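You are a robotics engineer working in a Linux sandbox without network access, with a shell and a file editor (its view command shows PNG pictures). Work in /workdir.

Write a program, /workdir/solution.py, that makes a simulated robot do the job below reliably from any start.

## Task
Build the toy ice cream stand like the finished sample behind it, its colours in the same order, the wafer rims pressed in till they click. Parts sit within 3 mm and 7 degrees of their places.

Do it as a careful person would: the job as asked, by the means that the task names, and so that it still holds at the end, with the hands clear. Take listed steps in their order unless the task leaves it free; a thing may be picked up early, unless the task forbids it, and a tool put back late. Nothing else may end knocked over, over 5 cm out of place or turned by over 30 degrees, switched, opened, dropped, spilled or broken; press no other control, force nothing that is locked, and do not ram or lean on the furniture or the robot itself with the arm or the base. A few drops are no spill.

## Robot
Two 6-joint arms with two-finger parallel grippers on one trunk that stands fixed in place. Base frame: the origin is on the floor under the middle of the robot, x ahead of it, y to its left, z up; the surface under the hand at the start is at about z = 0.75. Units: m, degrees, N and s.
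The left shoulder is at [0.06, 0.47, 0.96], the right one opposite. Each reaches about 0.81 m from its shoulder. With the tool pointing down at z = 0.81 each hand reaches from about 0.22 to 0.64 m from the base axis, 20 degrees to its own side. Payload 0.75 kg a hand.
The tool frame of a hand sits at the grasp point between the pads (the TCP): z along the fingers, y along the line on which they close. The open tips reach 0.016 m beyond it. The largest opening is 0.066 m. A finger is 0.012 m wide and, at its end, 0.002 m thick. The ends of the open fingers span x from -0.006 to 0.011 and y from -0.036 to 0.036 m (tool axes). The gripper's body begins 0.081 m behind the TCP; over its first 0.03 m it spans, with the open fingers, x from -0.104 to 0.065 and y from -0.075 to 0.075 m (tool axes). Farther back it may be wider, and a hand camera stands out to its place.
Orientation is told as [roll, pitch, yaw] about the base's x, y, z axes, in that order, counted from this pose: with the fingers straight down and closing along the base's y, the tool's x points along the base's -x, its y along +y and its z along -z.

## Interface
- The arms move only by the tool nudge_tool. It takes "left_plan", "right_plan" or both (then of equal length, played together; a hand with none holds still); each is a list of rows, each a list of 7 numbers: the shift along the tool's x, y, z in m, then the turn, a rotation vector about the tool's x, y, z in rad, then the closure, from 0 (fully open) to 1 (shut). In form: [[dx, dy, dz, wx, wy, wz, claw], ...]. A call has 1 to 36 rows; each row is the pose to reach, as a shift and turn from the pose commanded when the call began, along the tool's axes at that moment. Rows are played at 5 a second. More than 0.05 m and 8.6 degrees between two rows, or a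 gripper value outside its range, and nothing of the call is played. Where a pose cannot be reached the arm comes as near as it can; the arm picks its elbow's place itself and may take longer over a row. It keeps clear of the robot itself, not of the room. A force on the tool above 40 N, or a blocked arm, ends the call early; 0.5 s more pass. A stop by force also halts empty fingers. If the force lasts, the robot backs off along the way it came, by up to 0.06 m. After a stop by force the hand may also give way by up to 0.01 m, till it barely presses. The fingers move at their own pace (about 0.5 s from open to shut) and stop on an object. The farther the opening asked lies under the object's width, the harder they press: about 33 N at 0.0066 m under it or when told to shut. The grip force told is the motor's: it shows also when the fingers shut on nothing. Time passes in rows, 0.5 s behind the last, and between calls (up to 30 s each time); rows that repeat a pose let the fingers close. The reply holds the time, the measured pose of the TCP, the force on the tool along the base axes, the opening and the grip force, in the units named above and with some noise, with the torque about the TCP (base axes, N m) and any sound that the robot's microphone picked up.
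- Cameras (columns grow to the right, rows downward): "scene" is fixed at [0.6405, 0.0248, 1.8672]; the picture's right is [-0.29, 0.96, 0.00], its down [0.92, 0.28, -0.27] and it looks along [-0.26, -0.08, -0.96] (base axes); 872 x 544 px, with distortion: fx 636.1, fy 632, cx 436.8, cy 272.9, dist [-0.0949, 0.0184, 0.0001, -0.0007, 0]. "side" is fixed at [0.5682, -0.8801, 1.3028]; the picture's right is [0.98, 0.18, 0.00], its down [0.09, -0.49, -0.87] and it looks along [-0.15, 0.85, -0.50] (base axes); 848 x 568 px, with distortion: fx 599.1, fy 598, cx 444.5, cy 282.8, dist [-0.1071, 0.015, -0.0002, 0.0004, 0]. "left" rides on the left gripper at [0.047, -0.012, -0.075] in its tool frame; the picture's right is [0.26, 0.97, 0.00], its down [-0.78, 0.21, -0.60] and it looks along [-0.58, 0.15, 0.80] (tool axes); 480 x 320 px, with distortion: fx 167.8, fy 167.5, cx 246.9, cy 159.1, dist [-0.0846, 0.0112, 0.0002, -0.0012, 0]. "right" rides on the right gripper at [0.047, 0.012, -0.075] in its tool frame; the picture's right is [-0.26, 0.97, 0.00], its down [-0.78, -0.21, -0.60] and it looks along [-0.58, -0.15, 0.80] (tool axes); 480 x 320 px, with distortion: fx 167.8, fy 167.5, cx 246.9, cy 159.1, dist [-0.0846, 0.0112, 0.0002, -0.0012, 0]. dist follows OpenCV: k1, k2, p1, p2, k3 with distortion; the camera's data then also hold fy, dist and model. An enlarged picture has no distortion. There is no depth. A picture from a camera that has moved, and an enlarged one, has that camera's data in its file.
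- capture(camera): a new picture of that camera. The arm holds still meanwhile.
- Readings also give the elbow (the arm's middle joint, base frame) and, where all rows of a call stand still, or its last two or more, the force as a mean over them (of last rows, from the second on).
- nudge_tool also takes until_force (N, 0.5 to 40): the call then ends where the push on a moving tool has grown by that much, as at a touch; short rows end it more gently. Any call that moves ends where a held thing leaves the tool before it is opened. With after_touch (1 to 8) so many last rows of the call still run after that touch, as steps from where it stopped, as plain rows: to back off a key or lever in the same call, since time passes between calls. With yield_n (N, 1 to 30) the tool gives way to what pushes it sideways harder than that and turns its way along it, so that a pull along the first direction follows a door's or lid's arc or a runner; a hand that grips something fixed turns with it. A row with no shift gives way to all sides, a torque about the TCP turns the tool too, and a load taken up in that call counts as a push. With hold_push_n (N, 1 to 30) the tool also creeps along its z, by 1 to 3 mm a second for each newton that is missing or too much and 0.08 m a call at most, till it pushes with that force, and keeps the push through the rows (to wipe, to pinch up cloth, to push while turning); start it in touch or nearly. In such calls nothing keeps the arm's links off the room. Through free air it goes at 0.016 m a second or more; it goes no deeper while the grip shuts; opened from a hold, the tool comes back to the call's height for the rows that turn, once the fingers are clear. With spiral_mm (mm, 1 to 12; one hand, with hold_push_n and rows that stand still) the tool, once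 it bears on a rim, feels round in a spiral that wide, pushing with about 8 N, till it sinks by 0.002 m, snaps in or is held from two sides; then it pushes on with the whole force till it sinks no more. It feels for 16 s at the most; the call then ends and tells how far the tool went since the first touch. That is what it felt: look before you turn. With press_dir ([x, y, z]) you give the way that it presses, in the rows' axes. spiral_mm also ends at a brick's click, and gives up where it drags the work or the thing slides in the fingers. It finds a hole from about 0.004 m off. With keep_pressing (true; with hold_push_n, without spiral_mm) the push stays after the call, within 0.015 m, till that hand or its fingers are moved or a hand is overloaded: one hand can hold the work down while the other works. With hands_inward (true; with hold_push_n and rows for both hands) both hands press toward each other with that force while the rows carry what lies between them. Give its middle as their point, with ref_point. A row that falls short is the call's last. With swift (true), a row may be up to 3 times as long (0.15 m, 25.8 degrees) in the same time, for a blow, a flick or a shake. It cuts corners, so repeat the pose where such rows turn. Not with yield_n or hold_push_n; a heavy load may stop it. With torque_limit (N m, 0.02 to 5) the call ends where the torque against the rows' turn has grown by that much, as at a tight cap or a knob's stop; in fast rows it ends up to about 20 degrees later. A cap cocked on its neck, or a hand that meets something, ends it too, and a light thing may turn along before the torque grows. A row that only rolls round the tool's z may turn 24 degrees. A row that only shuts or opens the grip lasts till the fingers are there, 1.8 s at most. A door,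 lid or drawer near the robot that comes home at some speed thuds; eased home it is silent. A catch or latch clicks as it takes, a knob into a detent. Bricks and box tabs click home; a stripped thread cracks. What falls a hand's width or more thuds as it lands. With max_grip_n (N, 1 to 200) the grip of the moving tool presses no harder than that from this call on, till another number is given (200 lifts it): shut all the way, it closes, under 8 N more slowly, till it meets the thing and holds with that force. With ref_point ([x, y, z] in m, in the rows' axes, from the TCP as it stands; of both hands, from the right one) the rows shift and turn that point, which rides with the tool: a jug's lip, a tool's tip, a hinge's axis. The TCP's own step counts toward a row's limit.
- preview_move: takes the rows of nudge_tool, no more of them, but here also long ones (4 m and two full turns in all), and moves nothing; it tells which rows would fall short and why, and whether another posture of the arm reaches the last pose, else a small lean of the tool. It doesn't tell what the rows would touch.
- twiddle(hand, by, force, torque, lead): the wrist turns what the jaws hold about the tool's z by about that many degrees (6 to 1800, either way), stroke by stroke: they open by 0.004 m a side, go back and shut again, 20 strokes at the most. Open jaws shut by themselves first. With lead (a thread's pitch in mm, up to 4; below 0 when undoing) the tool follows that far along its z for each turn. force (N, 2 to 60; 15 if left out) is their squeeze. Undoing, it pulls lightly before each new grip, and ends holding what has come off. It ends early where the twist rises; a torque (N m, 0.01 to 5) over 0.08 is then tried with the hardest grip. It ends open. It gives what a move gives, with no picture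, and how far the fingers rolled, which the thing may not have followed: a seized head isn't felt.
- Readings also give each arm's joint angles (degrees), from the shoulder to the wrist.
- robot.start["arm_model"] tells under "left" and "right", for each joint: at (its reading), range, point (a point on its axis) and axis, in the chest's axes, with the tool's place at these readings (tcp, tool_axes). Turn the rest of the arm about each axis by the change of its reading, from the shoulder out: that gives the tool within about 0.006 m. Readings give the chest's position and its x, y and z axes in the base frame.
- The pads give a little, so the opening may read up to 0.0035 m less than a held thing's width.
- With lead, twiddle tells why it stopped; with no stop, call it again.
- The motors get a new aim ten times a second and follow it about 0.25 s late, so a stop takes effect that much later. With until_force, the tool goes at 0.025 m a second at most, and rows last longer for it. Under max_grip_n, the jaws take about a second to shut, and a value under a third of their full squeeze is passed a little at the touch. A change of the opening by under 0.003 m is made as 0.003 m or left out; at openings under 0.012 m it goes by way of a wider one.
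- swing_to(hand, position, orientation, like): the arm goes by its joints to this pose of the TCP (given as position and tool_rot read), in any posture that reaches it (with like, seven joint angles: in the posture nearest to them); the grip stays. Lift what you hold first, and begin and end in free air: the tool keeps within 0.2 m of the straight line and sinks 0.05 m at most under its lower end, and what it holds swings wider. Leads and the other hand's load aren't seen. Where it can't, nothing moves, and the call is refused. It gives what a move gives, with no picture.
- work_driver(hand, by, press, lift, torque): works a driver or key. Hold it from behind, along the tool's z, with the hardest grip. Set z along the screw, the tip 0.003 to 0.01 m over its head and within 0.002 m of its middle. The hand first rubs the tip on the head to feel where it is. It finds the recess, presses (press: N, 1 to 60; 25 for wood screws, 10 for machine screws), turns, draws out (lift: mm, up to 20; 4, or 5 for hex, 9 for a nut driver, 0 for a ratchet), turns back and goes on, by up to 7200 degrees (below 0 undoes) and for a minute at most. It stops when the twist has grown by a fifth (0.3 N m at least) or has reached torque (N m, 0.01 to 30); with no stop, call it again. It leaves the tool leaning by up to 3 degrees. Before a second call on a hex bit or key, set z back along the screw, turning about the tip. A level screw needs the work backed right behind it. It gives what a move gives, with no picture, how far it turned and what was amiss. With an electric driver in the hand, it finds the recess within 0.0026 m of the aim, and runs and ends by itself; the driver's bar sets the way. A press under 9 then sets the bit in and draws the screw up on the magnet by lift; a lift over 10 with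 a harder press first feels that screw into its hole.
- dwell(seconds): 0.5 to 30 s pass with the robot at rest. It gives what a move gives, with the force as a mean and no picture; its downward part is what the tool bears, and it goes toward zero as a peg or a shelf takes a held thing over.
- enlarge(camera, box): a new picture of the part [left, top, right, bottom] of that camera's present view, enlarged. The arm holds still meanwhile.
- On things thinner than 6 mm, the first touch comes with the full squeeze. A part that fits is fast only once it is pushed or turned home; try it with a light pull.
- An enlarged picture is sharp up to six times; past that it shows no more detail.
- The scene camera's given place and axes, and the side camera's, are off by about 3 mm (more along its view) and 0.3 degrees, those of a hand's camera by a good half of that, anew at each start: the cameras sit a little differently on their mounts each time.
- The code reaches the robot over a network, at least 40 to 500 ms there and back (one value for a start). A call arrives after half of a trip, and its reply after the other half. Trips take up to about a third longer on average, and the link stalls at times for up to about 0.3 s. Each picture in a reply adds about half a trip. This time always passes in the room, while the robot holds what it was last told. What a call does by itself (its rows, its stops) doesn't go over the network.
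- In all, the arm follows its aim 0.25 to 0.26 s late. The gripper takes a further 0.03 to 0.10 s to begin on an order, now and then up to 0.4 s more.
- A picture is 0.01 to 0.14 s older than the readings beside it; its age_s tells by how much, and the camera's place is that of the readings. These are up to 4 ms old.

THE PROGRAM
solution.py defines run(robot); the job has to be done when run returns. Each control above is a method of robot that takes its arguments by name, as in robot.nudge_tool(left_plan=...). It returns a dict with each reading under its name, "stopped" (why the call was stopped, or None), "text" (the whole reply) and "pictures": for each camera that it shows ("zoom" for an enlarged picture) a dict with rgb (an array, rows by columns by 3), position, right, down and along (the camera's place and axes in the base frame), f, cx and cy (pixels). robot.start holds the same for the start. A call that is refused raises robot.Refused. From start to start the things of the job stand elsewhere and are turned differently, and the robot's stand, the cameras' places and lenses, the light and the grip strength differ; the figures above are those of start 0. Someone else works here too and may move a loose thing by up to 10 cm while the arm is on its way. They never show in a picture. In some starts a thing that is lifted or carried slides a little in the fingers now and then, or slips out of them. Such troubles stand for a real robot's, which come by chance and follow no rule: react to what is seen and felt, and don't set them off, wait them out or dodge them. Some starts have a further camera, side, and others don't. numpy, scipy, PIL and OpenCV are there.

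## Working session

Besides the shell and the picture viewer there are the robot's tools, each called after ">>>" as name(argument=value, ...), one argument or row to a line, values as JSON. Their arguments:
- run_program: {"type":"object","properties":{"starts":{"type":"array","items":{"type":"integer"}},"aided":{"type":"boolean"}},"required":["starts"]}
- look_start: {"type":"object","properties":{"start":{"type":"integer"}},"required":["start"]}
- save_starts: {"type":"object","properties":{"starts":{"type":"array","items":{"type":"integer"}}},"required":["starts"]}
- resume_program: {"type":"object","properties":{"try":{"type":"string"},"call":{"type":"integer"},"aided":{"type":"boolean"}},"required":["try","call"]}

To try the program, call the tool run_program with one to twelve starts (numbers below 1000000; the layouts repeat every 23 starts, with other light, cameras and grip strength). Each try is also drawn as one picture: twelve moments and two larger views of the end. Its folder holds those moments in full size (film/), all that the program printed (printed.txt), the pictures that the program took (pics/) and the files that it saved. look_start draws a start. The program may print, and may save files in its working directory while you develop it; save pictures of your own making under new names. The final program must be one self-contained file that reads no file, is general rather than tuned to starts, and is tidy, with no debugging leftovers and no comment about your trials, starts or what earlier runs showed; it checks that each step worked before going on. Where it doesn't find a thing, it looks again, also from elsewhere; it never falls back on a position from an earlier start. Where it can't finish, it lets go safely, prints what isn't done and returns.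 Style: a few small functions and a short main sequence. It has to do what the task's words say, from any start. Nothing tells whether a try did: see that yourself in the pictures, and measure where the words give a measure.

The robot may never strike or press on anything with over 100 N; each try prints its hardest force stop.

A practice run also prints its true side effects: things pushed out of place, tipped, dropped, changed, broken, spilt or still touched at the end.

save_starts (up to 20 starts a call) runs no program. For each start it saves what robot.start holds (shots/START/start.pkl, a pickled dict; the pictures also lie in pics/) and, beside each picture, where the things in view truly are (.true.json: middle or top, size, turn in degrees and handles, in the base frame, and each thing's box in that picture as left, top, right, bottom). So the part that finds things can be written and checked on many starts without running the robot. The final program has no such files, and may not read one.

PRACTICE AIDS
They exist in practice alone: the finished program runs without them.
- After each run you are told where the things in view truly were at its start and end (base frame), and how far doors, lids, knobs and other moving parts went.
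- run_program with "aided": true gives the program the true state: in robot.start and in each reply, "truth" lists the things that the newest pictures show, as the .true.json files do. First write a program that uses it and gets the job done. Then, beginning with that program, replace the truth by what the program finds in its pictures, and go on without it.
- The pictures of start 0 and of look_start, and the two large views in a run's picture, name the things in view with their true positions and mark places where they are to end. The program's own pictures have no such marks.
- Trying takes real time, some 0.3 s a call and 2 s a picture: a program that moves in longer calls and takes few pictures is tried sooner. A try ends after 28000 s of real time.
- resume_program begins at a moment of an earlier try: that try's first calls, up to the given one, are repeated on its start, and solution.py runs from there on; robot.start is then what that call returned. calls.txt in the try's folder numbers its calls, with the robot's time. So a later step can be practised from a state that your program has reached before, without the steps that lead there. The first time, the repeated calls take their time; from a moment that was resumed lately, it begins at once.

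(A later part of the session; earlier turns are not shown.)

```bash
cd /workdir && cat src/p7_*.py
```

```text
# ---------------------------------------------------------------- the state of the work

STAGES = (('pillar', (-1, 1)), ('deck', (0,)), ('cone', (-1, 0, 1)), ('rim', (-1, 0, 1)), ('scoop', (-1, 0, 1)))
INVENTORY = ([('base', 'white'), ('deck', 'teal'), ('rack', 'wood'), ('board', 'wood')] + [('scoop', f) for f in FLAVOURS]
             + [('pillar', 'red')] * 2 + [('cone', 'brown')] * 3 + [('rim', 'tan')] * 3)


def bearers(kind, slot):
    """The parts that this one rests on."""
    return {'pillar': [], 'deck': [('pillar', -1), ('pillar', 1)], 'cone': [('deck', 0)], 'rim': [('cone', slot)], 'scoop': [('rim', slot)]}[kind]


class World:
    """What is known: the sample, the base with the parts built on it, the loose things, and other clutter."""

    def __init__(self, robot):
        self.camera, self.arms = Camera(robot), [Arm(robot, name) for name in SIDES]
        self.sample, self.base, self.built, self.loose = [], None, {}, []
        self.flavours, self.clutter, self.view = {}, np.zeros((0, 3)), None
        self.clicked, self.presses, self.label_read = set(), {-1: 0, 0: 0, 1: 0}, False

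    @property
    def stand(self):
        return [self.base, *self.built.values()] if self.base else []

    def things(self, *without):
        return [t for t in self.sample + self.stand + self.loose if t not in without]

    def room(self, *without, extra=()):
        return Room(self.things(*without) + list(extra), self.clutter, self.sample[0].T[0, 3] + .08)

    def bodies(self):
        return [body for body in (self.sample, self.stand, *([t] for t in self.loose)) if body]

    def place(self, kind, slot):
        return Place(self.base, self.base.T @ place_of(kind, slot))

    def slots_for(self, thing):
        return [slot for slot in dict(STAGES)[thing.kind] if (thing.kind, slot) not in self.built
                and (thing.kind != 'scoop' or thing.colour == self.flavours[slot])]

    def open_places(self):
        """Stage by stage: the kind of part, and the slots that lack one and are ready for it."""
        ready = {kind: [slot for slot in slots if (kind, slot) not in self.built and all(key in self.built for key in bearers(kind, slot))]
                 for kind, slots in STAGES}
        return [(kind, slots) for kind, slots in ready.items() if slots and self.base]

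    def to_press(self):
        return [slot for kind, slot in self.built if kind == 'rim' and slot not in self.clicked and self.presses[slot] < 3]

    def undone(self):
        places = [f'{kind} {slot + 2}' for kind, slots in STAGES for slot in slots if (kind, slot) not in self.built]
        return places + [f'click of rim {slot + 2}' for slot in (-1, 0, 1) if slot not in self.clicked]

    def take_on(self, thing):
        """Counts a loose part as part of the stand if it sits in a place that is meant for it."""
        for slot in self.slots_for(thing):
            T = self.place(thing.kind, slot).T
            if thing.sits_at(T, 4 * MM, 5 * MM if thing.kind == 'rim' else 4 * MM):
                self.loose.remove(thing)
                self.built[thing.kind, slot] = thing.at(T if thing.kind != 'scoop' else thing.T)
        return thing not in self.loose

    def missing(self):
        left = list(INVENTORY)
        for thing in self.stand + self.loose + [arm.load for arm in self.arms if arm.load]:
            left.remove((thing.kind, thing.colour))
        return left

    def travel(self, arm, goal):
        for leg in clear_way(arm, goal, self.room()):
            arm.follow(leg)

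    @staticmethod
    def parked(arm):
        return np.abs(arm.q - PARK * arm.mirror(arm.side)).max() < 5 * DEG

    def park(self, arm):
        if not self.parked(arm):
            self.travel(arm, PARK * arm.mirror(arm.side))

    def look_around(self):
        """Pictures of the table from both hands' cameras."""
        views = []
        for arm in self.arms:
            arm.grip(OPENING)
            for q in LOOKOUTS * arm.mirror(arm.side):
                arm.follow(joint_line(arm.q, q))
                views.append(arm.look(self.things()))
            arm.follow(joint_line(arm.q, PARK * arm.mirror(arm.side)))
        return views

    def find_missing(self, view, more_views=()):
        for kind, colour in self.missing():
            kinds = [k for k, c in dict.fromkeys(self.missing()) if c == colour]
            thing = search(view, kinds, colour, self.things(), more_views)
            if thing and thing.kind == 'base':
                self.base = thing.at(thing.T @ pose(rz(np.pi * (thing.T[:3, 0] @ self.sample[0].T[:3, 0] < 0))))
            elif thing:
                self.loose.append(thing)

    def begin(self):
        """Finds everything, calibrates the cameras and arms on it, and reads the sample's colours."""
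        for arm in self.arms:
            arm.follow(joint_line(arm.q, PARK * arm.mirror(arm.side)))
        view = self.camera.look([])
        self.sample, _ = find_body(view, sample_things(pose(rz(-90 * DEG), (.72, 0, TABLE))), [], 20)
        self.find_missing(view)
        zooms = [self.camera.zoom(view, np.array([x, y, TABLE]), .2) for x in (.33, .62) for y in (-.3, .3)]
        views = self.look_around()
        for arm in self.arms:
            first_errors(arm, [v for v in views if v.camera is arm], self.things())
        adjust([self.camera, *self.arms], views + zooms, self.bodies())
        self.read_flavours(views + zooms)
        self.loose = [t for t in self.loose if t.kind != 'cone' and tilt_of(t.T) < 10 * DEG]
        self.view = self.camera.look(self.things())
        self.find_all(views)

    def read_flavours(self, views):
        scoops, votes = [t for t in self.sample if t.kind == 'scoop'], np.zeros((3, 3))
        for view, (i, scoop) in itertools.product(views, enumerate(scoops)):
            pixel = view.project(scoop.middle)
            if view.shows(pixel) and not hidden(scoop.middle[None], view.eye, self.things(scoop))[0]:
                votes[i] += [view.lookup(view.share(flavour), pixel) for flavour in FLAVOURS]
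        order = max(itertools.permutations(range(3)), key=lambda order: votes[range(3), order].sum())
        for slot, scoop, i in zip((-1, 0, 1), scoops, order):
            self.flavours[slot] = scoop.colour = FLAVOURS[i]

    def still_there(self, body):
        """Whether the overhead view shows these things where they are believed to be, as far as it shows them."""
        if not self.view.shows(self.view.project(body[0].middle), 15):
            return True
        moved, share = fitted(body, [self.view], spread(2, .1, .01, 2), self.things(*body), (2, 1.5))
        distance, angle = apart(body[0].T, moved[0].T)
        return share > .4 and distance < 3 * MM

    def colour_shows(self, thing, view):
        """How much of the part's outline the view shows filled with its colour, as far as other things leave it free."""
        points = apply(thing.T, thing.shape.skin)
        points = points[view.shows(view.project(points)) & ~hidden(points, view.eye, [thing], -1 * MM)]
        points = points[~hidden(points, view.eye, self.things(thing), 2 * MM)]
        pixels = view.project(points + .15 * (thing.middle - points))
        return view.lookup(view.share(*kindred(thing.colour)), pixels).mean() if len(points) > 15 else 1.0

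    def check_built(self):
        """Forgets parts of the stand that are no longer in their places."""
        view = self.camera.zoom(self.view, self.base.middle + .06 * UP, .15)
        for key, thing in reversed(list(self.built.items())):
            if not any(key in bearers(*other) for other in self.built) and self.colour_shows(thing, view) < .3:
                print(f'A {thing.kind} has left its place.')
                del self.built[key]
                if thing.kind == 'rim':
                    self.clicked.discard(key[1])

    def survey(self, look_around=False):
        """Checks with the overhead camera that all is where it was, and finds what is not.
        After a look round with the hands, all loose parts are found anew."""
        for arm in self.arms:
            self.park(arm)
        more_views = self.look_around() if look_around else []
        self.view = self.camera.look(self.things())
        self.loose = [t for t in self.loose if self.still_there([t]) and not (look_around and t.kind in GRIPS)]
        if self.base and not self.still_there(self.stand):
            found, _ = find_body(self.view, self.stand, self.things(*self.stand), 45)
            for thing, new in zip(self.stand, found):
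                thing.T = new.T
        if self.built:
            self.check_built()
        self.find_all(more_views)

    def find_in_place(self):
        """Looks for missing parts where they belong."""
        for kind, slots in self.open_places():
            for slot in slots:
                guess = Thing(kind, self.place(kind, slot).T, self.flavours[slot] if kind == 'scoop' else None)
                if (kind, guess.colour) in self.missing():
                    view = self.camera.zoom(self.view, guess.middle, guess.shape.radius + .03)
                    found, share = fitted([guess], [view], spread(3, 1, 2, 3), self.things())
                    self.loose += found * bool(share > .55)

    def find_all(self, more_views):
        self.find_in_place()
        self.find_missing(self.view, more_views)
        for view in more_views:
            self.find_missing(view)
        self.find_clutter()

    def find_clutter(self):
        """Points on whatever else lies on the table."""
        grid = np.stack(np.meshgrid(np.arange(.2, .8, .008), np.arange(-.75, .75, .008), [TABLE + .025]), -1).reshape(-1, 3)
        foreign = self.view.share('toy', 'yellow') > .7
        for thing in self.things():
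            foreign &= cv2.dilate(self.view.paint(thing.shape.solids, thing.T), np.ones((9, 9))) == 0
        pixels = self.view.project(grid)
        found = grid[self.view.shows(pixels) & (self.view.lookup(cv2.erode(foreign.astype(np.uint8), np.ones((3, 3))), pixels) > 0)]
        self.clutter = np.vstack([found + UP * z for z in (-.015, 0, .02)])

    def finished(self, before=None):
        """The parts of the stand in the places that they will have, or those of them that come before this kind."""
        stages = itertools.takewhile(lambda stage: stage[0] != before, STAGES)
        return [Thing(kind, self.place(kind, slot).T, 'any') for kind, slots in stages for slot in slots]

    def free_spots(self, thing, attitude, count=60):
        """Places on the table where the part can be put down in this attitude, with one heading or another."""
        turns = rz(np.arange(60, 121, 30) * DEG if thing.kind == 'deck' else np.arange(0, 360, 45) * DEG) @ attitude
        spots = np.stack(np.meshgrid(np.arange(.29, .63, .04), self.sample[0].T[1, 3] + np.arange(-.4, .41, .05)), -1).reshape(-1, 2)
        poses = np.array([resting(thing.kind, R, spot) for spot in spots for R in turns])
        free = self.room(thing, extra=self.finished()).clearance(thing.shape.solids, poses)
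        poses = poses[free >= np.clip(np.sort(free)[-30], .005, .024)]
        return [Place(None, T) for T in np.random.default_rng(0).permutation(poses)[:count]]

    def stations(self, thing):
        """Free places where a part can be put down on its way: in its holder or on the table.  One that lies
        oddly may also be put down as it is, or so far turned that it settles the usual way."""
        kind, tilt, usual = thing.kind, tilt_of(thing.T) / DEG, LYING[thing.kind][0][0]
        places = [Place(holder, T) for holder in self.loose for T in seats(holder, kind)]
        places = [p for p in places if all(norm(t.middle - thing.at(p.T).middle) > .05 for t in self.things(p.support))]
        spots, halfway = self.free_spots(thing, rx(usual * DEG)), np.clip(tilt, *SETTLES.get(kind, (0, 0)))
        if abs(halfway - usual) > 8:
            turn_over = rx((halfway - usual) * DEG) @ rz(30 * DEG * (kind == 'rim'))
            places += [Place(None, resting(kind, p.T[:3, :3] @ turn_over, thing.at(p.T).middle), p) for p in spots]
        if kind == 'scoop' and tilt > 125:
            places += self.free_spots(thing, rx(SCOOP_ON_SIDE * DEG))
        return places + spots + (self.free_spots(thing, thing.T[:3, :3], 30) if abs(tilt - halfway) > 8 else [])
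```

```bash
cd /workdir && cat src/p8_*.py
```

```text
# ---------------------------------------------------------------- picking and placing

ENTRY = {'pillar': 16 * MM, 'deck': 16 * MM, 'cone': 20 * MM, 'rim': 14 * MM, 'scoop': 18 * MM}
SOCKET_DEPTH, RIM_TOP, PRESS_GAP = 12 * MM, 17 * MM, 30


def refit(world, guide, views, near, riders=()):
    """Corrects the pose of things that stand together from these views, if the first of them shows them."""
    found, share, _ = tracked(guide, views, near, 2 * near, world.things(*guide))
    if share < .35:
        return False
    motion = found[0].T @ inv(guide[0].T)
    for thing in {*guide, *riders}:
        thing.T = motion @ thing.T
    return True


def refit_support(world, support, view):
    guide = [support] if support is not world.base else [t for t in world.stand if t.kind not in ('base', 'pillar')] or world.stand
    return refit(world, guide, [view], spread(1.5, .1, .02, 1), world.stand * (support is world.base))


def in_hand(world, arm):
    """Checks that the part is still held, and corrects its pose in the tool's frame.  Returns the view past it."""
    if not arm.holding:
        raise Failed(f'the {arm.load.kind} is not in the fingers')
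    view, part = arm.look(world.things()), arm.load.at(arm.T @ arm.taken)
    wobble, pitch = 1 if arm.hold.usual else 4, 8 if part.kind == 'rim' else 2
    near, far = np.array([[1.5, .5, 1.5, wobble, pitch, wobble], [6, .5, 6, wobble, 12, wobble]]) * np.repeat([MM, DEG], 3)
    (part,), share, slid = tracked([part], [view], near, far, world.things(), arm.T[:3, :3])
    if share < .3:
        raise Failed(f'the {part.kind} does not sit in the fingers as it should')
    arm.load.T = inv(arm.T) @ part.T
    if slid:
        arm.taken = arm.load.T
    view.blind |= cv2.dilate(view.paint(part.shape.solids, part.T), np.ones((5, 5)))
    return view


def check_attitude(world, scoop, views):
    """From above a scoop looks much the same whichever way up it lies; the hand's views tell."""
    others = world.things(scoop)
    other, _ = identify(Arm.zoom(views[0], scoop.middle, .05), ['scoop'], scoop.colour, scoop.middle, others, views[1:])
    if tilt_of(inv(scoop.T) @ other.T) > 10 * DEG and edges_found(other, views, others) > edges_found(scoop, views, others) + .08:
        scoop.T = other.T
        raise Failed('the scoop lies otherwise than it seemed')


def pick(world, thing, arm, grip, T):
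    """Takes the part with the tool at T, or as far from T as the part turns out to be from where it seemed."""
    G, views = inv(thing.T) @ T, [world.camera.zoom(world.view, thing.middle, thing.shape.radius + .03)]
    arm.grip(grip.opening * MM)
    world.travel(arm, arm.joints(T @ shift(z=-BACK_OFF)))
    for distance in (BACK_OFF, .024):
        arm.settle(thing.T @ G @ shift(z=-distance), 3 * MM)
        views.insert(0, arm.look(world.things()))
        if not refit(world, [thing], views, leeway(thing)):
            world.loose.remove(thing)
            raise Failed(f'the {thing.kind} is not where it was')
    if world.take_on(thing):
        return let_go(arm)
    if thing.kind == 'scoop':
        check_attitude(world, thing, views)
    arm.move(thing.T @ G @ shift(z=-3 * MM), .005)
    arm.settle(thing.T @ G, 1.5 * MM, tries=5)
    arm.grip(0)
    if not max(grip.width - (14 if thing.kind == 'cone' else 7) * MM, 5 * MM) < arm.gap < grip.width + 5 * MM:
        arm.grip(grip.opening * MM)
        raise Failed(f'the fingers did not get the {thing.kind}')
    world.loose.remove(thing)
    off = untwist(inv(arm.T) @ thing.T @ G) * [1, 0, 1, 0, 1, 0]
    arm.taken, arm.hold = twist(off) @ inv(G), grip
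    arm.load = thing.at(arm.taken)
    arm.move(above(arm.T, LIFT[thing.kind]), .006)
    in_hand(world, arm)


def bring(world, arm, places):
    """Carries the held part to above the best of the places.  Returns that place, or None if it reaches none."""
    place = best_release(arm, places, world.room())
    if place:
        hover = above(place.T, LIFT[arm.load.kind]) @ inv(arm.load.T)
        world.travel(arm, arm.joints(hover))
        arm.settle(hover, 3 * MM)
    return place


def sight(world, arm, support):
    """Looks at the held part and at what it is to go on; from aside, if the part itself hides that."""
    hover, view = arm.T, in_hand(world, arm)
    if support is None or refit_support(world, support, view):
        return
    world.travel(arm, arm.joints(shift(-.07, 0, .02) @ hover))
    if not refit_support(world, support, in_hand(world, arm)):
        raise Failed(f'the {support.kind} is not where it was')
    world.travel(arm, arm.joints(hover))


def lower(arm, T):
    """Sets the held part down at T, with a light push."""
    tool, foot = T @ inv(arm.load.T), arm.load.T[:3, 3]
    arm.line_up(above(tool, ENTRY[arm.load.kind]), foot)
    arm.slide(above(tool, -1 * MM), -1.5 * UP, foot)


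def step_in(arm, T, attempt):
    """Works the held pillar into its socket: tilted, its low side first, along the line in which the arm is stiff."""
    def tool(side, ahead, up, tilt):
        edge = above(T, SOCKET_DEPTH + up * MM) @ side @ shift(y=(12 + ahead) * MM)
        return edge @ pose(rx(-tilt * DEG)) @ shift(y=-12 * MM) @ inv(side) @ inv(arm.load.T)

    outward, foot = unit((T[:3, 3] - arm.shoulder) * [1, 1, 0]), arm.load.T[:3, 3]
    sides = sorted(sides_of('pillar'), key=lambda side: -abs((T @ side)[:3, 1] @ outward + .05))
    reach = [arm.joints(np.array([tool(side, -5, 8, 12), tool(side, 1.5, -3, 12)])) for side in sides]
    sides = [side for side, q in zip(sides, reach) if in_range(q).all() and q[:, 2].min() > 38 * DEG][:2]
    if not sides:
        return lower(arm, T)
    side = sides[attempt % len(sides)]
    arm.line_up(tool(side, -5, 4, 12), foot)
    for ahead, up, tilt, push in ((-5, -2.5, 12, 1.5), (1.5, -3, 12, 1.5), (.5, -6, 4, 3)):
        arm.slide(tool(side, ahead, up, tilt), -push * UP, foot)
    if arm.carried.T[2, 3] < T[2, 3] + SOCKET_DEPTH - 1 * MM:
        arm.slide(tool(side, 0, -13, 0), -3 * UP, foot)


def seat(world, arm, place):
    """Brings the held part into the place and checks that it sits there."""
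    kind, support = arm.load.kind, place.support
    for attempt in range(4):
        turned = bring(world, arm, [place])
        if not turned:
            raise Failed(f'the {kind} cannot be put in its place the way it is held')
        before = arm.load.T
        sight(world, arm, support)
        if apart(before, arm.load.T)[1] > 8 * DEG:
            continue
        if support is world.base and kind == 'pillar':
            step_in(arm, turned.T, attempt)
        else:
            lower(arm, turned.T)
        view = in_hand(world, arm)
        if support:
            refit_support(world, support, view)
        if arm.carried.sits_at(turned.T, 7 * MM if support else .02, 6 * MM if support and kind != 'cone' else .012):
            return
        arm.slide(above(arm.T, 1 * MM))
        arm.move(above(arm.T, LIFT[kind]), .006)
    raise Failed(f'the {kind} does not go in')


def let_go(arm):
    """Opens the fingers and draws the hand back."""
    if arm.strain.any():
        arm.slide(arm.T)
    if arm.load:
        arm.grip(arm.hold.opening * MM)
    arm.load = None
    way = arm.joints(between(arm.T, arm.T @ shift(z=-BACK_OFF), .008))
    arm.follow(way[in_range(way)])


def put(world, arm, place):
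    """Sets the held part in the place, draws the hand back and looks where the part has come to rest."""
    seat(world, arm, place)
    thing = arm.carried
    let_go(arm)
    world.loose.append(thing)
    view = arm.look(world.things())
    world.park(arm)
    seen = refit(world, [thing], [view, world.camera.zoom(world.view, thing.middle, thing.shape.radius + .03)], spread(2, 2, 3, 3))
    if place.support is world.base:
        refit_support(world, world.base, view)
        if not (seen and world.take_on(thing)):
            raise Failed(f'the {thing.kind} does not sit in its place')


def press_home(world, slot):
    """Presses a rim into its cone with the fingertips till it clicks."""
    top, room, options = above(world.place('rim', slot).T, RIM_TOP), world.room(world.built['rim', slot]), []
    for arm, lean in itertools.product(world.arms, np.arange(-50, 51, 10) * DEG):
        tip = np.array([PAD_X - np.sign(lean) * 8 * MM, 0, TIP])
        tools = top @ sides_of('scoop') @ pose(ry(lean) @ DOWN) @ shift(*-tip)
        cost, best = cheapest(arm, tools, 'rim', PRESS_GAP, room)
        options += [(cost + norm(arm.T[:3, 3] - top[:3, 3]) * 3, arm, inv(top) @ tools[best], tip)] if cost < np.inf else []
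    if not options:
        raise Failed('no hand reaches the rim to press it')
    _, arm, G, tip = min(options, key=lambda option: option[0])
    for other in world.arms:
        if other is not arm:
            world.park(other)
    arm.grip(PRESS_GAP * MM)
    world.travel(arm, arm.joints(above(top, LIFT['rim']) @ G))
    if not refit_support(world, world.base, arm.look(world.things())):
        raise Failed('the stand is not where it was')
    T, heard = above(world.place('rim', slot).T, RIM_TOP) @ G, ''
    arm.line_up(above(T, 7 * MM), tip)
    for force in (3, 10, 15, 20, 25, 30, 0):
        if not heard or not force:
            arm.slide(T, -force * UP, tip)
            heard += ''.join(word for word in ('snap', 'click') if word in str(arm.reply.get('heard')))
    arm.move(above(T, LIFT['rim']), .006)
    world.presses[slot] += 1
    if not heard:
        raise Failed('the rim did not click')
    world.clicked.add(slot)


def read_label(world):
    """The sample's label faces the robot.  A base that shows its blank side instead gets the colours the other way round."""
    def marks():
        across, up = np.meshgrid(np.arange(-50, 51, 2), np.arange(4, 13, 2))
        return apply(world.base.T, np.stack([across.ravel(), np.full(across.size, -46), up.ravel()], 1) * MM), across.ravel()

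    (points, across), room, options = marks(), world.room(), []
    for arm, heading, lean, distance in itertools.product(world.arms, range(50, 131, 20), (0, 15, 30), (.16, .2)):
        tool = world.base.T @ pose(rz(heading * DEG) @ ry(-lean * DEG) @ DOWN, (0, -46 * MM, 8 * MM)) @ shift(*-apply(arm.mount, distance * UP))
        if not hidden(points, apply(tool, arm.mount[:3, 3]), world.things(world.base), 2 * MM).any():
            options.append((cheapest(arm, tool[None], 'rim', 66, room)[0] + abs(heading - 90) / 10 - lean / 10 + 30 * distance, arm, tool))
    cost, arm, tool = min(options, key=lambda option: option[0], default=(np.inf, None, None))
    if cost < np.inf:
        arm.grip(OPENING)
        world.travel(arm, arm.joints(tool))
        view = arm.look(world.things())
        if not refit_support(world, world.base, view):
            raise Failed('the stand is not where it was')
        red, green, _ = view.lookup(view.rgb, view.project(marks()[0])).T
        tint = np.log(green / red)
        if tint[np.abs(across) < 15].mean() - np.median(tint[np.abs(across) > 28]) < .06:
            world.flavours = {slot: world.flavours[-slot] for slot in world.flavours}
    world.label_read = True


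def free_hand(world, arm):
    """After a mishap: sets down on the table what the hand still holds, and draws the hand back."""
    if arm.holding:
        arm.slide(above(arm.T, 1 * MM))
        thing = arm.carried
        for attitude in (rx(LYING[thing.kind][0][0] * DEG), thing.T[:3, :3]):
            place = bring(world, arm, world.free_spots(thing, attitude))
            if place:
                lower(arm, place.T)
                break
    if arm.load or not world.parked(arm):
        let_go(arm)


# ---------------------------------------------------------------- the job

def lies_over(thing, other):
    """Whether the other would meet the thing if it were lifted."""
    lifted = above(other.T, np.array([.006, .02, .035]))
    return thing.middle[2] > other.middle[2] and Room([thing]).clearance(other.shape.solids, lifted).min() < -2 * MM


def walled_in(world, thing):
    """Whether the stand will be in the way when the part's turn comes."""
    stand = world.finished(before=thing.kind)
    if Room(stand).clearance(thing.shape.solids, above(thing.T, np.array([0, .02, .035]))).min() < 6 * MM:
        return True
    room = Room(world.sample + [world.base] + stand)
    return norm(thing.middle - world.base.middle) < .25 and easiest_pick(world.arms, thing, room) > 14


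def routes(world, thing, slots, doubt, direct=True):
    """The cheapest route for the part to each of the slots.  Stations and improvised grips are only tried as need be."""
    def plan(stations=(), grips=()):
        found = [route(world.arms, thing, [world.place(thing.kind, slot)], stations, room, doubt, direct, grips) for slot in slots]
        return found, [cost for cost, _ in found]

    room = world.room(thing)
    found, costs = plan()
    if max(costs) > 2.5 * MOVE_COST:
        stations = world.stations(thing)
        found, costs = plan(stations)
        if min(costs) > 3 * MOVE_COST and (min(costs) == np.inf or easiest_pick(world.arms, thing, room) > 6):
            found, costs = plan(stations, [grip for arm in world.arms for grip in improvised(arm, thing, room, doubt)])
    return found


def set_aside(world, thing, doubt):
    """The move that takes a part to a station from which it can go on well."""
    return min(routes(world, thing, world.slots_for(thing), doubt, direct=False), key=lambda found: found[0])[1]


def build_on(world, parts, slots, doubt):
    """The hardest move of the best way to share these parts out among the slots."""
    found = {}
    for thing in parts:
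        own = [slot for slot in slots if slot in world.slots_for(thing)]
        found.update(zip(itertools.product([thing], own), routes(world, thing, own, doubt)) if own else ())
    costs = np.array([[min(found.get((thing, slot), [np.inf])[0], 999) for slot in slots] for thing in parts])
    chosen = [found[parts[i], slots[j]] for i, j in zip(*linear_sum_assignment(costs)) if costs[i, j] < 999]
    return max(chosen, key=lambda r: r[0], default=(0, None))[1]


def moves(world, doubt):
    """Moves that would get on with the job, or None where there is no way; the most pressing first."""
    parts = [t for t in world.loose if t.kind in GRIPS]
    for kind, slots in world.open_places():
        due = [t for t in parts if t.kind == kind]
        for thing in parts:
            if thing not in due and (any(lies_over(thing, t) for t in due) or walled_in(world, thing)):
                yield set_aside(world, thing, doubt)
        free = [t for t in due if not any(lies_over(other, t) for other in parts)]
        if free:
            yield build_on(world, free, slots, doubt)
            for thing in parts:
                if thing not in due and any(Room([t]).clearance(thing.shape.solids, thing.T[None]) < FAR for t in free):
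                    yield set_aside(world, thing, doubt)


def next_step(world, doubt):
    """Does the next thing that the job needs, and returns whether there was one to do."""
    if world.to_press():
        press_home(world, world.to_press()[0])
    elif 'scoop' in dict(world.open_places()) and not world.label_read:
        read_label(world)
    elif move := next(filter(None, moves(world, doubt)), None):
        thing, arm, grip, T, place = move
        pick(world, thing, arm, grip, T)
        if arm.load:
            put(world, arm, place)
    else:
        return False
    return True


def clear_hands(world):
    for arm in world.arms:
        free_hand(world, arm)
        world.park(arm)


def build(world):
    """Works step by step, with a look from above after each; where that shows no way on, the hands look round too."""
    mishaps, stuck = 0, 0
    for _ in range(70):
        try:
            clear_hands(world)
            world.survey(look_around=stuck > 0)
            if not world.undone():
                return
            stuck = 0 if next_step(world, mishaps + stuck) else stuck + 1
        except Failed as trouble:
            print('Trying again:', trouble)
            mishaps += 1
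        if mishaps > 15 or stuck > 2:
            return


def run(robot):
    world = World(robot)
    for stage in (World.begin, build, clear_hands):
        try:
            stage(world)
        except Failed as trouble:
            print('Cut short:', trouble)
    print('Not done: ' + ', '.join(world.undone()) if world.undone() else 'The stand is built.')
```

```bash
cd /workdir && cat src/p4_*.py src/p5_*.py; cat dev/hooks.py
```

```text
# ---------------------------------------------------------------- finding things

class Camera:
    """The overhead camera.  errors holds what its given pose is off by."""

    SPREAD = np.r_[.003, .003, .006, [.3 * DEG] * 3]

    def __init__(self, robot):
        self.robot, self.errors, self.table = robot, np.zeros(6), None
        self.mount = View(robot.start['pictures']['scene']).T

    def camera_at(self, _, errors):
        return self.mount @ twist(errors)

    def view(self, picture):
        view = View(picture, self)
        view.T = self.camera_at(None, self.errors)
        return view

    def look(self, things):
        return self.view(self.robot.capture(camera='scene')['pictures']['scene']).lit(things)

    def zoom(self, whole, point, radius):
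        """An enlarged view of what lies this near to the point, or of as much of it as shows."""
        size = whole.size
        half = np.clip(radius * whole.scale(point) / size[1], 1 / 12, .45) * size
        middle = np.clip(whole.project(point), half, size - half)
        box = np.round(np.r_[middle - half, middle + half]).astype(int).tolist()
        return self.view(self.robot.enlarge(camera='scene', box=box)['pictures']['zoom'])


def resting(kind, R, spot, floor=TABLE):
    """The pose of a part that is turned by R, with its middle over the spot, on the floor."""
    shape = SHAPES[kind]
    return pose(R, np.r_[spot[:2] - (R @ shape.middle)[:2], floor - (shape.corners @ R[2]).min()])


# How a thing may lie: its tilt, its turns about its own axis, the step and end of its headings, how likely it is.
FLATS = ('base', 'deck', 'rack', 'board', 'plinth')
LYING = {
    **dict.fromkeys(FLATS, [(0, [0], 3, 180, 1)]),
    'pillar': [(0, [0], 10, 60, 1), (90, [0], 10, 360, .95)],
    'cone': [(71.7, [0], 10, 360, 1), (180, [0], 10, 60, .95), (0, [0], 10, 60, .85),
             (50, [0, 30], 20, 360, .95), (90, [0, 30], 20, 360, .9)],
    'rim': [(0, [0], 6, 60, 1), (180, [0], 6, 60, .85), (90, [0], 15, 360, .85)],
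    'scoop': [(0, [0], 5, 33, 1), (38, [0, 11, 22], 15, 360, .85), (108, [0, 11, 22], 15, 360, .75),
              (135, [0, 11, 22], 30, 360, .7), (165, [0, 11, 22], 45, 360, .7)],
}


def open_to_view(view, known):
    """The mask of the pixels that show the work table and no known thing."""
    top = box(140, 800, -700, 720, 750, 751)
    mask = view.paint([top, box(620, 800, -300, 400, 750, 960)], np.eye(4)) & (1 - view.blind)
    for thing in known:
        if thing.kind not in FLATS:
            mask &= 1 - view.paint(thing.shape.solids, thing.T)
    return mask


def unexplained(view, colour, known):
    """How much each pixel shows of this colour, apart from the known things that have it too."""
    key = colour, *(thing.T.tobytes() for thing in known)
    if key in view.memory:
        return view.memory[key]
    mask = open_to_view(view, known)
    for thing in known:
        if set(kindred(thing.colour)) & set(kindred(colour)) or thing.kind == 'plinth':
            mask &= 1 - cv2.dilate(view.paint(thing.shape.solids, thing.T), np.ones((5, 5)))
    return view.memory.setdefault(key, view.share(*kindred(colour)) * mask)


def slide(view, guesses, known, cells=36):
    """Slides each guess (a list of things) to where its colours fit the view best; best guess first."""
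    first = guesses[0]
    middle = np.mean([t.middle for t in first], 0)
    radius = max(norm(t.middle - middle) + t.shape.radius for t in first)
    factor = min(1, cells / radius / view.scale(middle))
    canvas = view.around(view.project(middle), factor, [int(2.6 * cells) | 1] * 2)
    against = view.share(*BACKGROUND) * (1 - view.blind)
    evidence = {c: cv2.resize(unexplained(view, c, known) - against, None, fx=factor, fy=factor, interpolation=cv2.INTER_AREA)
                for c in {t.colour for t in first}}
    found = []
    for things in guesses:
        covered, score = canvas.blind.copy(), 0
        for thing in sorted(things, key=lambda t: -t.middle[2]):
            mask = canvas.paint(thing.shape.solids, thing.T) & (1 - covered)
            covered |= mask
            score = score + cv2.filter2D(evidence[thing.colour], -1, mask.astype(np.float32), borderType=cv2.BORDER_CONSTANT)
        _, best, _, pixel = cv2.minMaxLoc(score)
        to = view.ground((np.array(pixel) + .5) / factor - .5, middle[2])[0]
        found.append((best, [t.at(shift(*(to - middle)) @ t.T) for t in things]))
    return [things for _, things in sorted(found, key=lambda f: -f[0])]


def spread(sideways, upward, tilt, heading):
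    """How far a pose may be off, in mm and degrees."""
    return np.array([sideways * MM, sideways * MM, upward * MM, tilt * DEG, tilt * DEG, heading * DEG])


def fitted(things, views, how_far, others, reaches=(8, 6, 4, 3, 2, 1.5), axes=np.eye(3)):
    """The things laid on their edges in the views, and the share of their border that was found."""
    motion, share = align(things, views, pose(axes, things[0].middle), how_far, others, reaches)
    return [t.at(motion @ t.T) for t in things], share


def tracked(things, views, near, far, others, axes=np.eye(3)):
    """The things fitted near where they were, unless the first view shows them much better farther off.
    Also returned: the share of their border that this view shows in place, and whether they are far off."""
    found, _ = fitted(things, views, near, others, (4, 3, 2, 1.5), axes)
    hits, total = border_found(found, views[0], others)
    if hits < .8 * total:
        jump = rough_align(things, views[0], pose(axes, things[0].middle), far, others)
        again, _ = fitted([t.at(jump @ t.T) for t in things], views, (near + far) / 2, others, (4, 3, 2, 1.5), axes)
        more, of = border_found(again, views[0], others)
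        if more > 1.25 * hits + 3:
            return again, more / of, True
    return found, hits / total, False


def overlap(thing, view, known):
    """How well the thing covers the patch of its colour, from 0 to 1."""
    own, mask = unexplained(view, thing.colour, known), view.paint(thing.shape.solids, thing.T)
    for hole in thing.shape.holes * (thing.kind == 'deck'):
        cv2.fillConvexPoly(mask, np.round(view.project(apply(thing.T, hole))).astype(np.int32), 0)
    near = cv2.dilate(mask, np.ones((int(.016 * view.scale(thing.middle)) | 1,) * 2))
    return (own * mask).sum() / ((own * near).sum() + (view.share(*BACKGROUND) * (1 - view.blind) * mask).sum() + 1)


def holes_seen(thing, view):
    """The share of the edges of its holes that the view shows in place."""
    line = Outline(thing, view)
    offsets, clear = line.measure(view, 2)
    x, y, z = np.abs(apply(inv(thing.T), line.points)).T
    inner = (x < 95 * MM) & (y < 22 * MM) & (z > thing.shape.corners[:, 2].max() - 1 * MM)
    return ((clear > .1) & (np.abs(offsets) < 1.5) & inner).sum() / max(inner.sum(), 15)


def grounded(thing, eye, known):
    """The thing, moved along the line of sight till it lies on the table, on a known flat thing or in a holder."""
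    def at_level(z):
        return thing.at(pose(p=(thing.middle - eye) * (z - lowest) / (thing.middle - eye)[2]) @ thing.T)

    lowest = apply(thing.T, thing.shape.corners)[:, 2].min()
    for floor in sorted(known, key=lambda t: -t.middle[2]):
        for seat in seats(floor, thing.kind):
            if at_level(seat[2, 3]).sits_at(seat, 9 * MM, 3 * MM):
                return at_level(seat[2, 3])
        top = apply(floor.T, floor.shape.corners)[:, 2].max()
        under = np.r_[at_level(top).middle[:2], top - 2 * MM]
        if floor.kind in FLATS and thing.kind not in FLATS and floor.shape.distance(apply(inv(floor.T), under)) < 0:
            return at_level(top)
    return at_level(TABLE)


def identify(view, kinds, colour, spot, known, more_views=()):
    """The thing of one of these kinds that fits best near the spot, and how well it does.
    More views help to tell how a cone or a scoop lies."""
    trials = []
    for kind in kinds:
        for tilt, rolls, step, end, odds in LYING[kind]:
            guesses = [[Thing(kind, resting(kind, rz(heading * DEG) @ rx(tilt * DEG) @ rz(roll * DEG), spot), colour)]
                       for roll in rolls for heading in range(0, end, step)]
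            how_far = spread(6, 10, 12, 10) if kind == 'cone' else spread(4, 1.5, .05 if not tilt else 8 if kind == 'scoop' else 2, 10)
            for guess in slide(view, guesses, known)[:3 if kind in ('cone', 'scoop') else 1]:
                (thing,), share = fitted(guess, [view], how_far, known)
                score = odds * share * overlap(thing, view, known)
                trials.append((max(score, holes_seen(thing, view)) if kind == 'rack' else score, thing, how_far))
    trials.sort(key=lambda trial: -trial[0])
    (score, best, _), views = trials[0], [view, *more_views]
    if more_views and best.kind == 'cone':
        again = [fitted([thing], views, how_far, known, (5, 4, 3, 2, 1.5)) for _, thing, how_far in trials[:8]]
        best = max(again, key=lambda trial: trial[1])[0][0]
    elif more_views and best.kind == 'scoop':
        again = [fitted([thing], views, how_far, known, (5, 3, 2, 1.5))[0][0] for _, thing, how_far in trials]
        best = max(again, key=lambda thing: edges_found(thing, views, known))
    return best if best.kind == 'cone' else grounded(best, view.eye, known), score


def search(view, kinds, colour, known, more_views=()):
    """One more thing of this colour in the view, or None."""
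    radius = SHAPES[kinds[0]].radius
    patches = unexplained(view, colour, known).copy()
    for _ in range(4):
        blur = max(1, .45 * radius * view.scale(view.ground(view.centre, TABLE)[0]))
        _, strength, _, pixel = cv2.minMaxLoc(cv2.GaussianBlur(patches, (0, 0), blur))
        if strength < .06:
            break
        spot = view.ground(np.array(pixel, float), TABLE + .02)[0]
        thing, score = identify(view.camera.zoom(view, spot, radius * 1.25 + .03), kinds, colour, spot, known, more_views)
        if score > .3:
            return thing
        cv2.circle(patches, pixel, int(2 * blur), 0, -1)
    return None


def find_body(view, things, known, swing):
    """Finds things that stand together, turned by up to swing degrees from how they are given."""
    for headings in (np.linspace(-swing, swing, swing // 5 + 1), range(-8, 9, 2)):
        turns = twist(np.outer(headings, spread(0, 0, 0, 1)), things[0].middle)
        things = slide(view, [[t.at(motion @ t.T) for t in things] for motion in turns], known)[0]
    things, _ = fitted(things, [view], spread(8, .1, .01, 3), known, (4, 3, 2))
    middle = np.mean([t.middle for t in things], 0)
    return fitted(things, [view.camera.zoom(view, middle, .2)], spread(3, .1, .01, 1), known, (4, 3, 2, 1.5))


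# ---------------------------------------------------------------- calibration

PARK = np.array([30, -28, 116, 0, 92, 0]) * DEG
LOOKOUTS = np.array([(-21, -5, 122, 0, 63, 0), (-10, 6, 116, -42, 53, -150), (-55, 34, 72, 20, 43, -120),
                     (-64, 4, 117, 35, 61, -60), (-32, 26, 80, 0, 93, -22), (-39, 25, 86, -6, 35, 0),
                     (-60, 28, 76, 0, 77, 90), (-27, 4, 121, 16, 20, 129)]) * DEG


def first_errors(arm, views, things):
    """The arm's errors roughly, from where each of its pictures seems to have been taken."""
    seen = []
    for view in views:
        view.T = arm.camera_at(view.q, arm.errors)
        sure = sum(share > .6 for _, _, share in seen) >= 3
        frame, how_far = pose(p=apply(view.T, -.03 * UP)), spread(4, 4, 1, 1) if sure else spread(10, 10, 3.5, 3.5)
        motion, share = align(things, [view], frame, how_far, start=rough_align(things, view, frame, how_far))
        seen.append((view.q, inv(motion) @ view.T, share))

        def misses(errors):
            off = [untwist(inv(T) @ arm.camera_at(q, errors)) * share ** 2 for q, T, share in seen]
            return np.r_[(off / spread(2, 2, .4, .4)).ravel(), errors / arm.SPREAD]

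        arm.errors = least_squares(misses, arm.errors, x_scale=arm.SPREAD, loss='soft_l1').x


def leeway(thing):
    """How far a thing may be from where the overhead camera saw it."""
    flat = tilt_of(thing.T) < 3 * DEG and thing.T[2, 3] < TABLE + 3 * MM
    return spread(4, .1, .02, 5) if flat else spread(4, 4, 5, 5)


def adjust(cameras, views, bodies, reaches=(3, 2, 1.5, 1.5)):
    """Fits the errors of all cameras and the poses of all bodies (lists of things) to the views at once."""
    spreads = [camera.SPREAD for camera in cameras] + [leeway(body[0]) for body in bodies]
    columns = np.split(np.arange(sum(map(len, spreads))), np.cumsum(list(map(len, spreads)))[:-1])
    x = np.concatenate([camera.errors for camera in cameras] + [np.zeros(6)] * len(bodies))
    things = sum(bodies, [])
    for reach in reaches:
        rows = []
        for view in views:
            camera = view.camera
            view.T = camera.camera_at(view.q, camera.errors)
            jolts = view.T @ inv([camera.camera_at(view.q, camera.errors + d) for d in np.eye(len(camera.SPREAD)) * TINY])
            for body, own in zip(bodies, columns[len(cameras):]):
                motions = np.concatenate([jolts, twist(np.eye(6) * TINY, body[0].middle)])
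                part = np.vstack([edge_rows(thing, view, things, reach, motions) for thing in body])
                rows.append(np.zeros((len(part), len(x) + 4)))
                rows[-1][:, np.r_[columns[cameras.index(camera)], own, -4:0]] = part
        step, _ = best_step(np.vstack(rows), reach, np.concatenate(spreads), x)
        x += step
        for camera, own in zip(cameras, columns):
            camera.errors = x[own]
        for body, own in zip(bodies, columns[len(cameras):]):
            motion = twist(step[own], body[0].middle)
            for thing in body:
                thing.T = motion @ thing.T
    for view in views:
        view.T = view.camera.camera_at(view.q, view.camera.errors)


# ======== development hooks
import pickle,time,traceback,sys,io,glob
np.set_printoptions(precision=1,suppress=True,linewidth=200)
KINDS={'stand base':'base','cone deck':'deck','stand pillar':'pillar','wafer cone':'cone','wafer rim':'rim','ice cream scoop':'scoop'}
class Spy:
    def __init__(s,r): s.what=''; s.hand=None; s.r=r; s.start=r.start; s.Refused=r.Refused; s.n=0; s.truth=[]; s.verbose=False; s.clock=0
    def __getattr__(s,name):
        if name in('k','dz'): raise AttributeError(name)
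        def f(**k):
            s.n+=1; s.last=out=getattr(s.r,name)(**k); s.truth=out.get('truth') or s.truth; s.clock=out.get('clock',s.clock)
            if name in('nudge_tool','dwell'):
                t=[l for l in out['text'].split('\n') if l.strip() and 'allow a turn' not in l and not l.startswith(('left_','right_','clock','chest'))]
                extra={a:b for a,b in k.items() if not a.endswith('_plan')}
                txt=' | '.join(t)
                if out['stopped'] or txt or s.verbose: print(f'      #{s.n}',extra,out['stopped'],txt[:400])
            return out
        return f
def _draw(view,things,name):
    im=(255*(np.clip(view.rgb[...,::-1],0,255)/255)**.8).astype(np.uint8); k=2 if view.size[0]<600 else 1
    im=cv2.resize(im,None,fx=k,fy=k,interpolation=cv2.INTER_CUBIC)
    for t in things:
        l=Outline(t,view,[o for o in things if o is not t])
        for p,r in zip((l.pixels+.5)*k-.5,l.border): cv2.circle(im,tuple(int(x) for x in np.round(p*16)),12,(0,255,255) if r else (255,255,0),-1,cv2.LINE_AA,4)
    cv2.putText(im,name,(5,22),0,.8,(0,0,255),2)
    cv2.imwrite(f'd{SPY.n:04d}_{name}.jpg',im)
class _P(pickle.Pickler):
    def persistent_id(s,o):
        if o is SPY: return ('spy',)
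        if isinstance(o,type) and globals().get(o.__name__) is o: return ('cls',o.__name__)
        if isinstance(o,Shape): return ('shape',[k for k in SHAPES if SHAPES[k] is o][0])
class _U(pickle.Unpickler):
    def persistent_load(s,p): return SPY if p[0]=='spy' else globals()[p[1]] if p[0]=='cls' else SHAPES[p[1]]
View.__getstate__=lambda s:{**s.__dict__,'memory':{},'rgb':s.rgb.astype(np.uint8)}
def _vs(s,d): s.__dict__.update(d); s.rgb=s.rgb.astype(np.float32)
View.__setstate__=_vs
def save_state(tag,*a):
    with open(f'{tag}{SPY.n:04d}.pkl','wb') as f: _P(f).dump((SPY.world,*a))
def load_state(path):
    out=_U(open(path,'rb')).load(); SPY.world=out[0]; SPY.n=int(path[-8:-4]); return out
@(lambda g:setattr(World,'__init__',(lambda f:lambda s,r:(f(s,r),setattr(SPY,'world',s))[0])(World.__init__)))
def _(): pass
def _d(A,B,p=None):
    x=untwist(B@inv(A),A[:3,3] if p is None else p); return f'{x[:3]*1000}{x[3:]/DEG}'
def _wrap(name,owner=None):
    def deco(g):
        f=getattr(owner,name) if owner else globals()[name]
        h=lambda *a,**k: g(f,*a,**k)
        if owner: setattr(owner,name,h)
        else: globals()[name]=h
    return deco
ALLK={**KINDS,'wooden cone stand':'rack','peg board':'board'}
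def _frame(world):
    A,B=[],[]
    for t in world.loose+[world.base]:
        c=[x['centre'] for x in SPY.truth if ALLK.get(x['name'])==t.kind and norm(t.middle-x['centre'])<.012]
        if c and t.kind!='cone': A.append(t.middle); B.append(c[0])
    if len(A)>=6 or not hasattr(SPY,'k'):
        A,B=np.array(A),np.array(B); SPY.k=np.polyfit(B[:,:2]@[1,1j],A[:,:2]@[1,1j],1); SPY.dz=np.median(A[:,2]-B[:,2])
def _true(thing):
    c=[x for x in SPY.truth if ALLK.get(x['name'])==thing.kind]
    if not c or not hasattr(SPY,'k'): return None
    x=min(c,key=lambda x:norm(thing.middle-x['centre'])); z=np.polyval(SPY.k,x['centre'][0]+1j*x['centre'][1])
    return np.array([z.real,z.imag,x['centre'][2]+SPY.dz]),x.get('tilt',0),x['yaw']+np.angle(SPY.k[0])/DEG
def _err(thing,true=None):
    true=true or _true(thing)
    if not true: return ''
    e=(thing.middle-true[0])*1000; n=LIKE_SIDES.get(thing.kind,2); yaw=(np.arctan2(thing.T[1,0],thing.T[0,0])/DEG-true[2]+180/n)%(360/n)-180/n
    dt=tilt_of(thing.T)/DEG-true[1]
    return f'ERR{e} {dt:.1f} '+('%.1f'%yaw if true[1]<15 and thing.kind!='scoop' else '-')+(' !!' if norm(e)>2.5 or abs(dt)>3.5 else '')
@_wrap('tracked')
def _(f,things,views,near,far,others,axes=np.eye(3)):
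    out=f(things,views,near,far,others,axes); SPY.tracked=out
    with open(f'case{SPY.n:04d}_{things[0].kind}.pkl','wb') as g: _P(g).dump((things,views,near,far,others,axes,_true(out[0][0]),getattr(SPY,'what','')))
    _draw(views[0],out[0]+(list(others) if SPY.what=='refit' else []),SPY.what+'_'+things[0].kind)
    return out
@_wrap('refit')
def _(f,world,body,views,how_far,*a):
    T=body[0].T; SPY.what='refit'; ok=f(world,body,views,how_far,*a)
    print(f'   #{SPY.n} refit',body[0].kind,_d(T,body[0].T),'share %.2f'%SPY.tracked[1],'FAR'*SPY.tracked[2],'' if ok else 'BAD',_err(body[0]))
    return ok
@_wrap('in_hand')
def _(f,world,arm):
    T=arm.load.T; SPY.what='hand'
    try: return f(world,arm)
    finally:
        if arm.holding: print(f'   #{SPY.n} in_hand gap %.1f/%.1f'%(arm.gap*1000,arm.hold.width*1000),_d(T,arm.load.T,np.array([0,0,.008])),'share %.2f'%SPY.tracked[1],'FAR'*SPY.tracked[2],_err(arm.carried))
@_wrap('begin',World)
def _(f,world):
    SPY.hand=[]; f(world); _frame(world)
    print('begin errors:',*[t.kind+_err(t) for t in world.loose+[world.base] if '!!' in _err(t)])
    v=world.view; W,H=v.size; tiles=[]
    if TILES:
        px=v.project(np.array([(x,y,z) for x in np.arange(.18,.8,.02) for y in np.arange(-.5,.62,.02) for z in (.75,.8)]+[(.72,y,.94) for y in (-.15,0,.15)]))
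        px=px[v.shows(px)]; w=int(.43*v.scale(np.array([.45,0,.75]))); h=int(w*H/W); lo,hi=px.min(0),px.max(0)
        for x in np.linspace(max(0,lo[0]-4),min(W,hi[0]+4)-w,int(np.ceil((hi[0]-lo[0])/(w-12)))).astype(int):
            for y in np.linspace(max(0,lo[1]-4),min(H,hi[1]+4)-h,int(np.ceil((hi[1]-lo[1])/(h-12)))).astype(int):
                if ((px>(x,y))&(px<(x+w,y+h))).all(1).sum()>4: tiles.append(SPY.enlarge(camera='scene',box=[int(x),int(y),int(x+w),int(y+h)])['pictures']['zoom'])
        r=SPY.capture(camera='scene')
        pickle.dump(dict(start=SPY.start,tiles=tiles,hand=SPY.hand,scene=r['pictures']['scene'],truth=r.get('truth')),open('data.pkl','wb'))
    SPY.hand=None
TILES=False
@_wrap('look',Arm)
def _(f,arm,things):
    v=f(arm,things)
    if getattr(SPY,'hand',None) is not None: SPY.hand.append((arm.name,arm.q,arm.gap,SPY.last['pictures'][arm.name]))
    return v
@_wrap('pick')
def _(f,world,thing,arm,grip,T):
    G=grip.G; lean=np.arctan2(-G[:2,2]@(rz(np.pi/2)@G[:3,1])[:2],-G[2,2])/DEG
    save_state('pick',thing,arm,grip,T)
    print(f'#{SPY.n} t={SPY.clock:.0f} cpu={time.process_time():.0f} PICK',thing.kind,thing.colour,thing.middle*1000,'tilt %.0f'%(tilt_of(thing.T)/DEG),arm.name,'usual' if grip.usual else 'IMPROV',np.array(grip.figures),'w %.1f tool %.0f'%(grip.width*1000,np.arccos(-T[2,2])/DEG),'q',arm.joints(T)/DEG)
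    return f(world,thing,arm,grip,T)
@_wrap('put')
def _(f,world,arm,place):
    save_state('put',arm,place)
    print(f'#{SPY.n} PUT',place.support and place.support.kind,place.T[:3,3]*1000)
    return f(world,arm,place)
def _low(f,arm,*a):
    SPY.T=a[0]; print(f'   #{SPY.n} lower q',arm.q/DEG,'tool %.0f'%(np.arccos(-arm.T[2,2])/DEG))
    SPY.log=True
    try: return f(arm,*a)
    finally: SPY.log=None
for _n in('lower','step_in'): _wrap(_n)(_low)
@_wrap('press_home')
def _(f,world,slot):
    save_state('press',slot); print(f'#{SPY.n} PRESS',slot); SPY.log='press'; SPY.T=world.place('rim',slot).T
    try: return f(world,slot)
    finally: SPY.log=None
@_wrap('sits_at',Thing)
def _(f,thing,T,*a):
    r=f(thing,T,*a)
    if apart(T,thing.T)[0]<.04: print('   sits_at',r,_d(T,thing.T,thing.middle))
    return r
@_wrap('play',Arm)
def _(f,arm,aims):
    try: return f(arm,aims)
    finally:
        if SPY.log=='press': print(f'      #{SPY.n} tip',(apply(arm.T,np.array([PAD_X,0,TIP]))-SPY.T[:3,3])*1000,'tool %.0f'%(np.arccos(-arm.T[2,2])/DEG),'F',np.array(arm.reply[arm.name+'_contact_force']))
        elif SPY.log: print(f'      #{SPY.n} at',_d(SPY.T,arm.carried.T),'F',np.array(arm.reply[arm.name+'_contact_force']))
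@_wrap('survey',World)
def _(f,world,*a,**k):
    if not any(t.load for t in world.arms): save_state('survey')
    before=world.things(); f(world,*a,**k); _draw(world.view,world.things(),'survey')
    print(f'   #{SPY.n} survey new:',[(t.kind,(t.middle*1000).round().tolist(),round(tilt_of(t.T)/DEG)) for t in world.things() if t not in before],'missing',world.missing())
    b=[t for t in SPY.truth if t['name']=='stand base']
    if b:
        _frame(world); B=pose(rz(b[0]['yaw']*DEG),[*b[0]['centre'][:2],TABLE]); out=[]
        for t in SPY.truth:
            p=apply(inv(B),np.array(t['centre']))*1000
            if t['name'] in KINDS and abs(p[0])<130 and abs(p[1])<40 and t is not b[0]: out.append('%s(%.0f,%.0f,%.0f;%d,%d)'%(KINDS[t['name']][:2],*p,(t['yaw']-b[0]['yaw']+30)%60-30,t.get('tilt',0)))
        print('      TRUE base',b[0]['centre'],b[0]['yaw'],*out)
@_wrap('colour_shows',World)
def _(f,world,thing,view):
    r=f(world,thing,view); print('      shows',thing.kind,'%.2f'%r); return r
@_wrap('read_label')
def _(f,world):
    save_state('label'); a=dict(world.flavours); f(world); print('FLAVOURS',world.flavours,'A reversed' if a!=world.flavours else '')
@_wrap('grip',Arm)
def _(f,arm,gap,**k):
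    f(arm,gap,**k)
    if gap==0: print(f'   #{SPY.n} shut %.1f'%(arm.gap*1000))
_run=run
def run(robot):
    global SPY
    SPY=Spy(robot); SPY.log=None; t0=time.process_time(); real,buf=sys.stdout,io.StringIO(); sys.stdout=buf
    try: globals().get('experiment',_run)(SPY)
    except Exception: print(traceback.format_exc()[-900:])
    finally: sys.stdout=real; open('log.txt','w').write(buf.getvalue())
    print(*[l[:150] for l in buf.getvalue().split('\n') if l.startswith(('Trying','Not done','The stand','Cut short','A ','  File','Trace')) or 'Error' in l][-8:],sep='\n')
    print('END calls',SPY.n,'clock',SPY.clock,'cpu %.0f'%(time.process_time()-t0))
```

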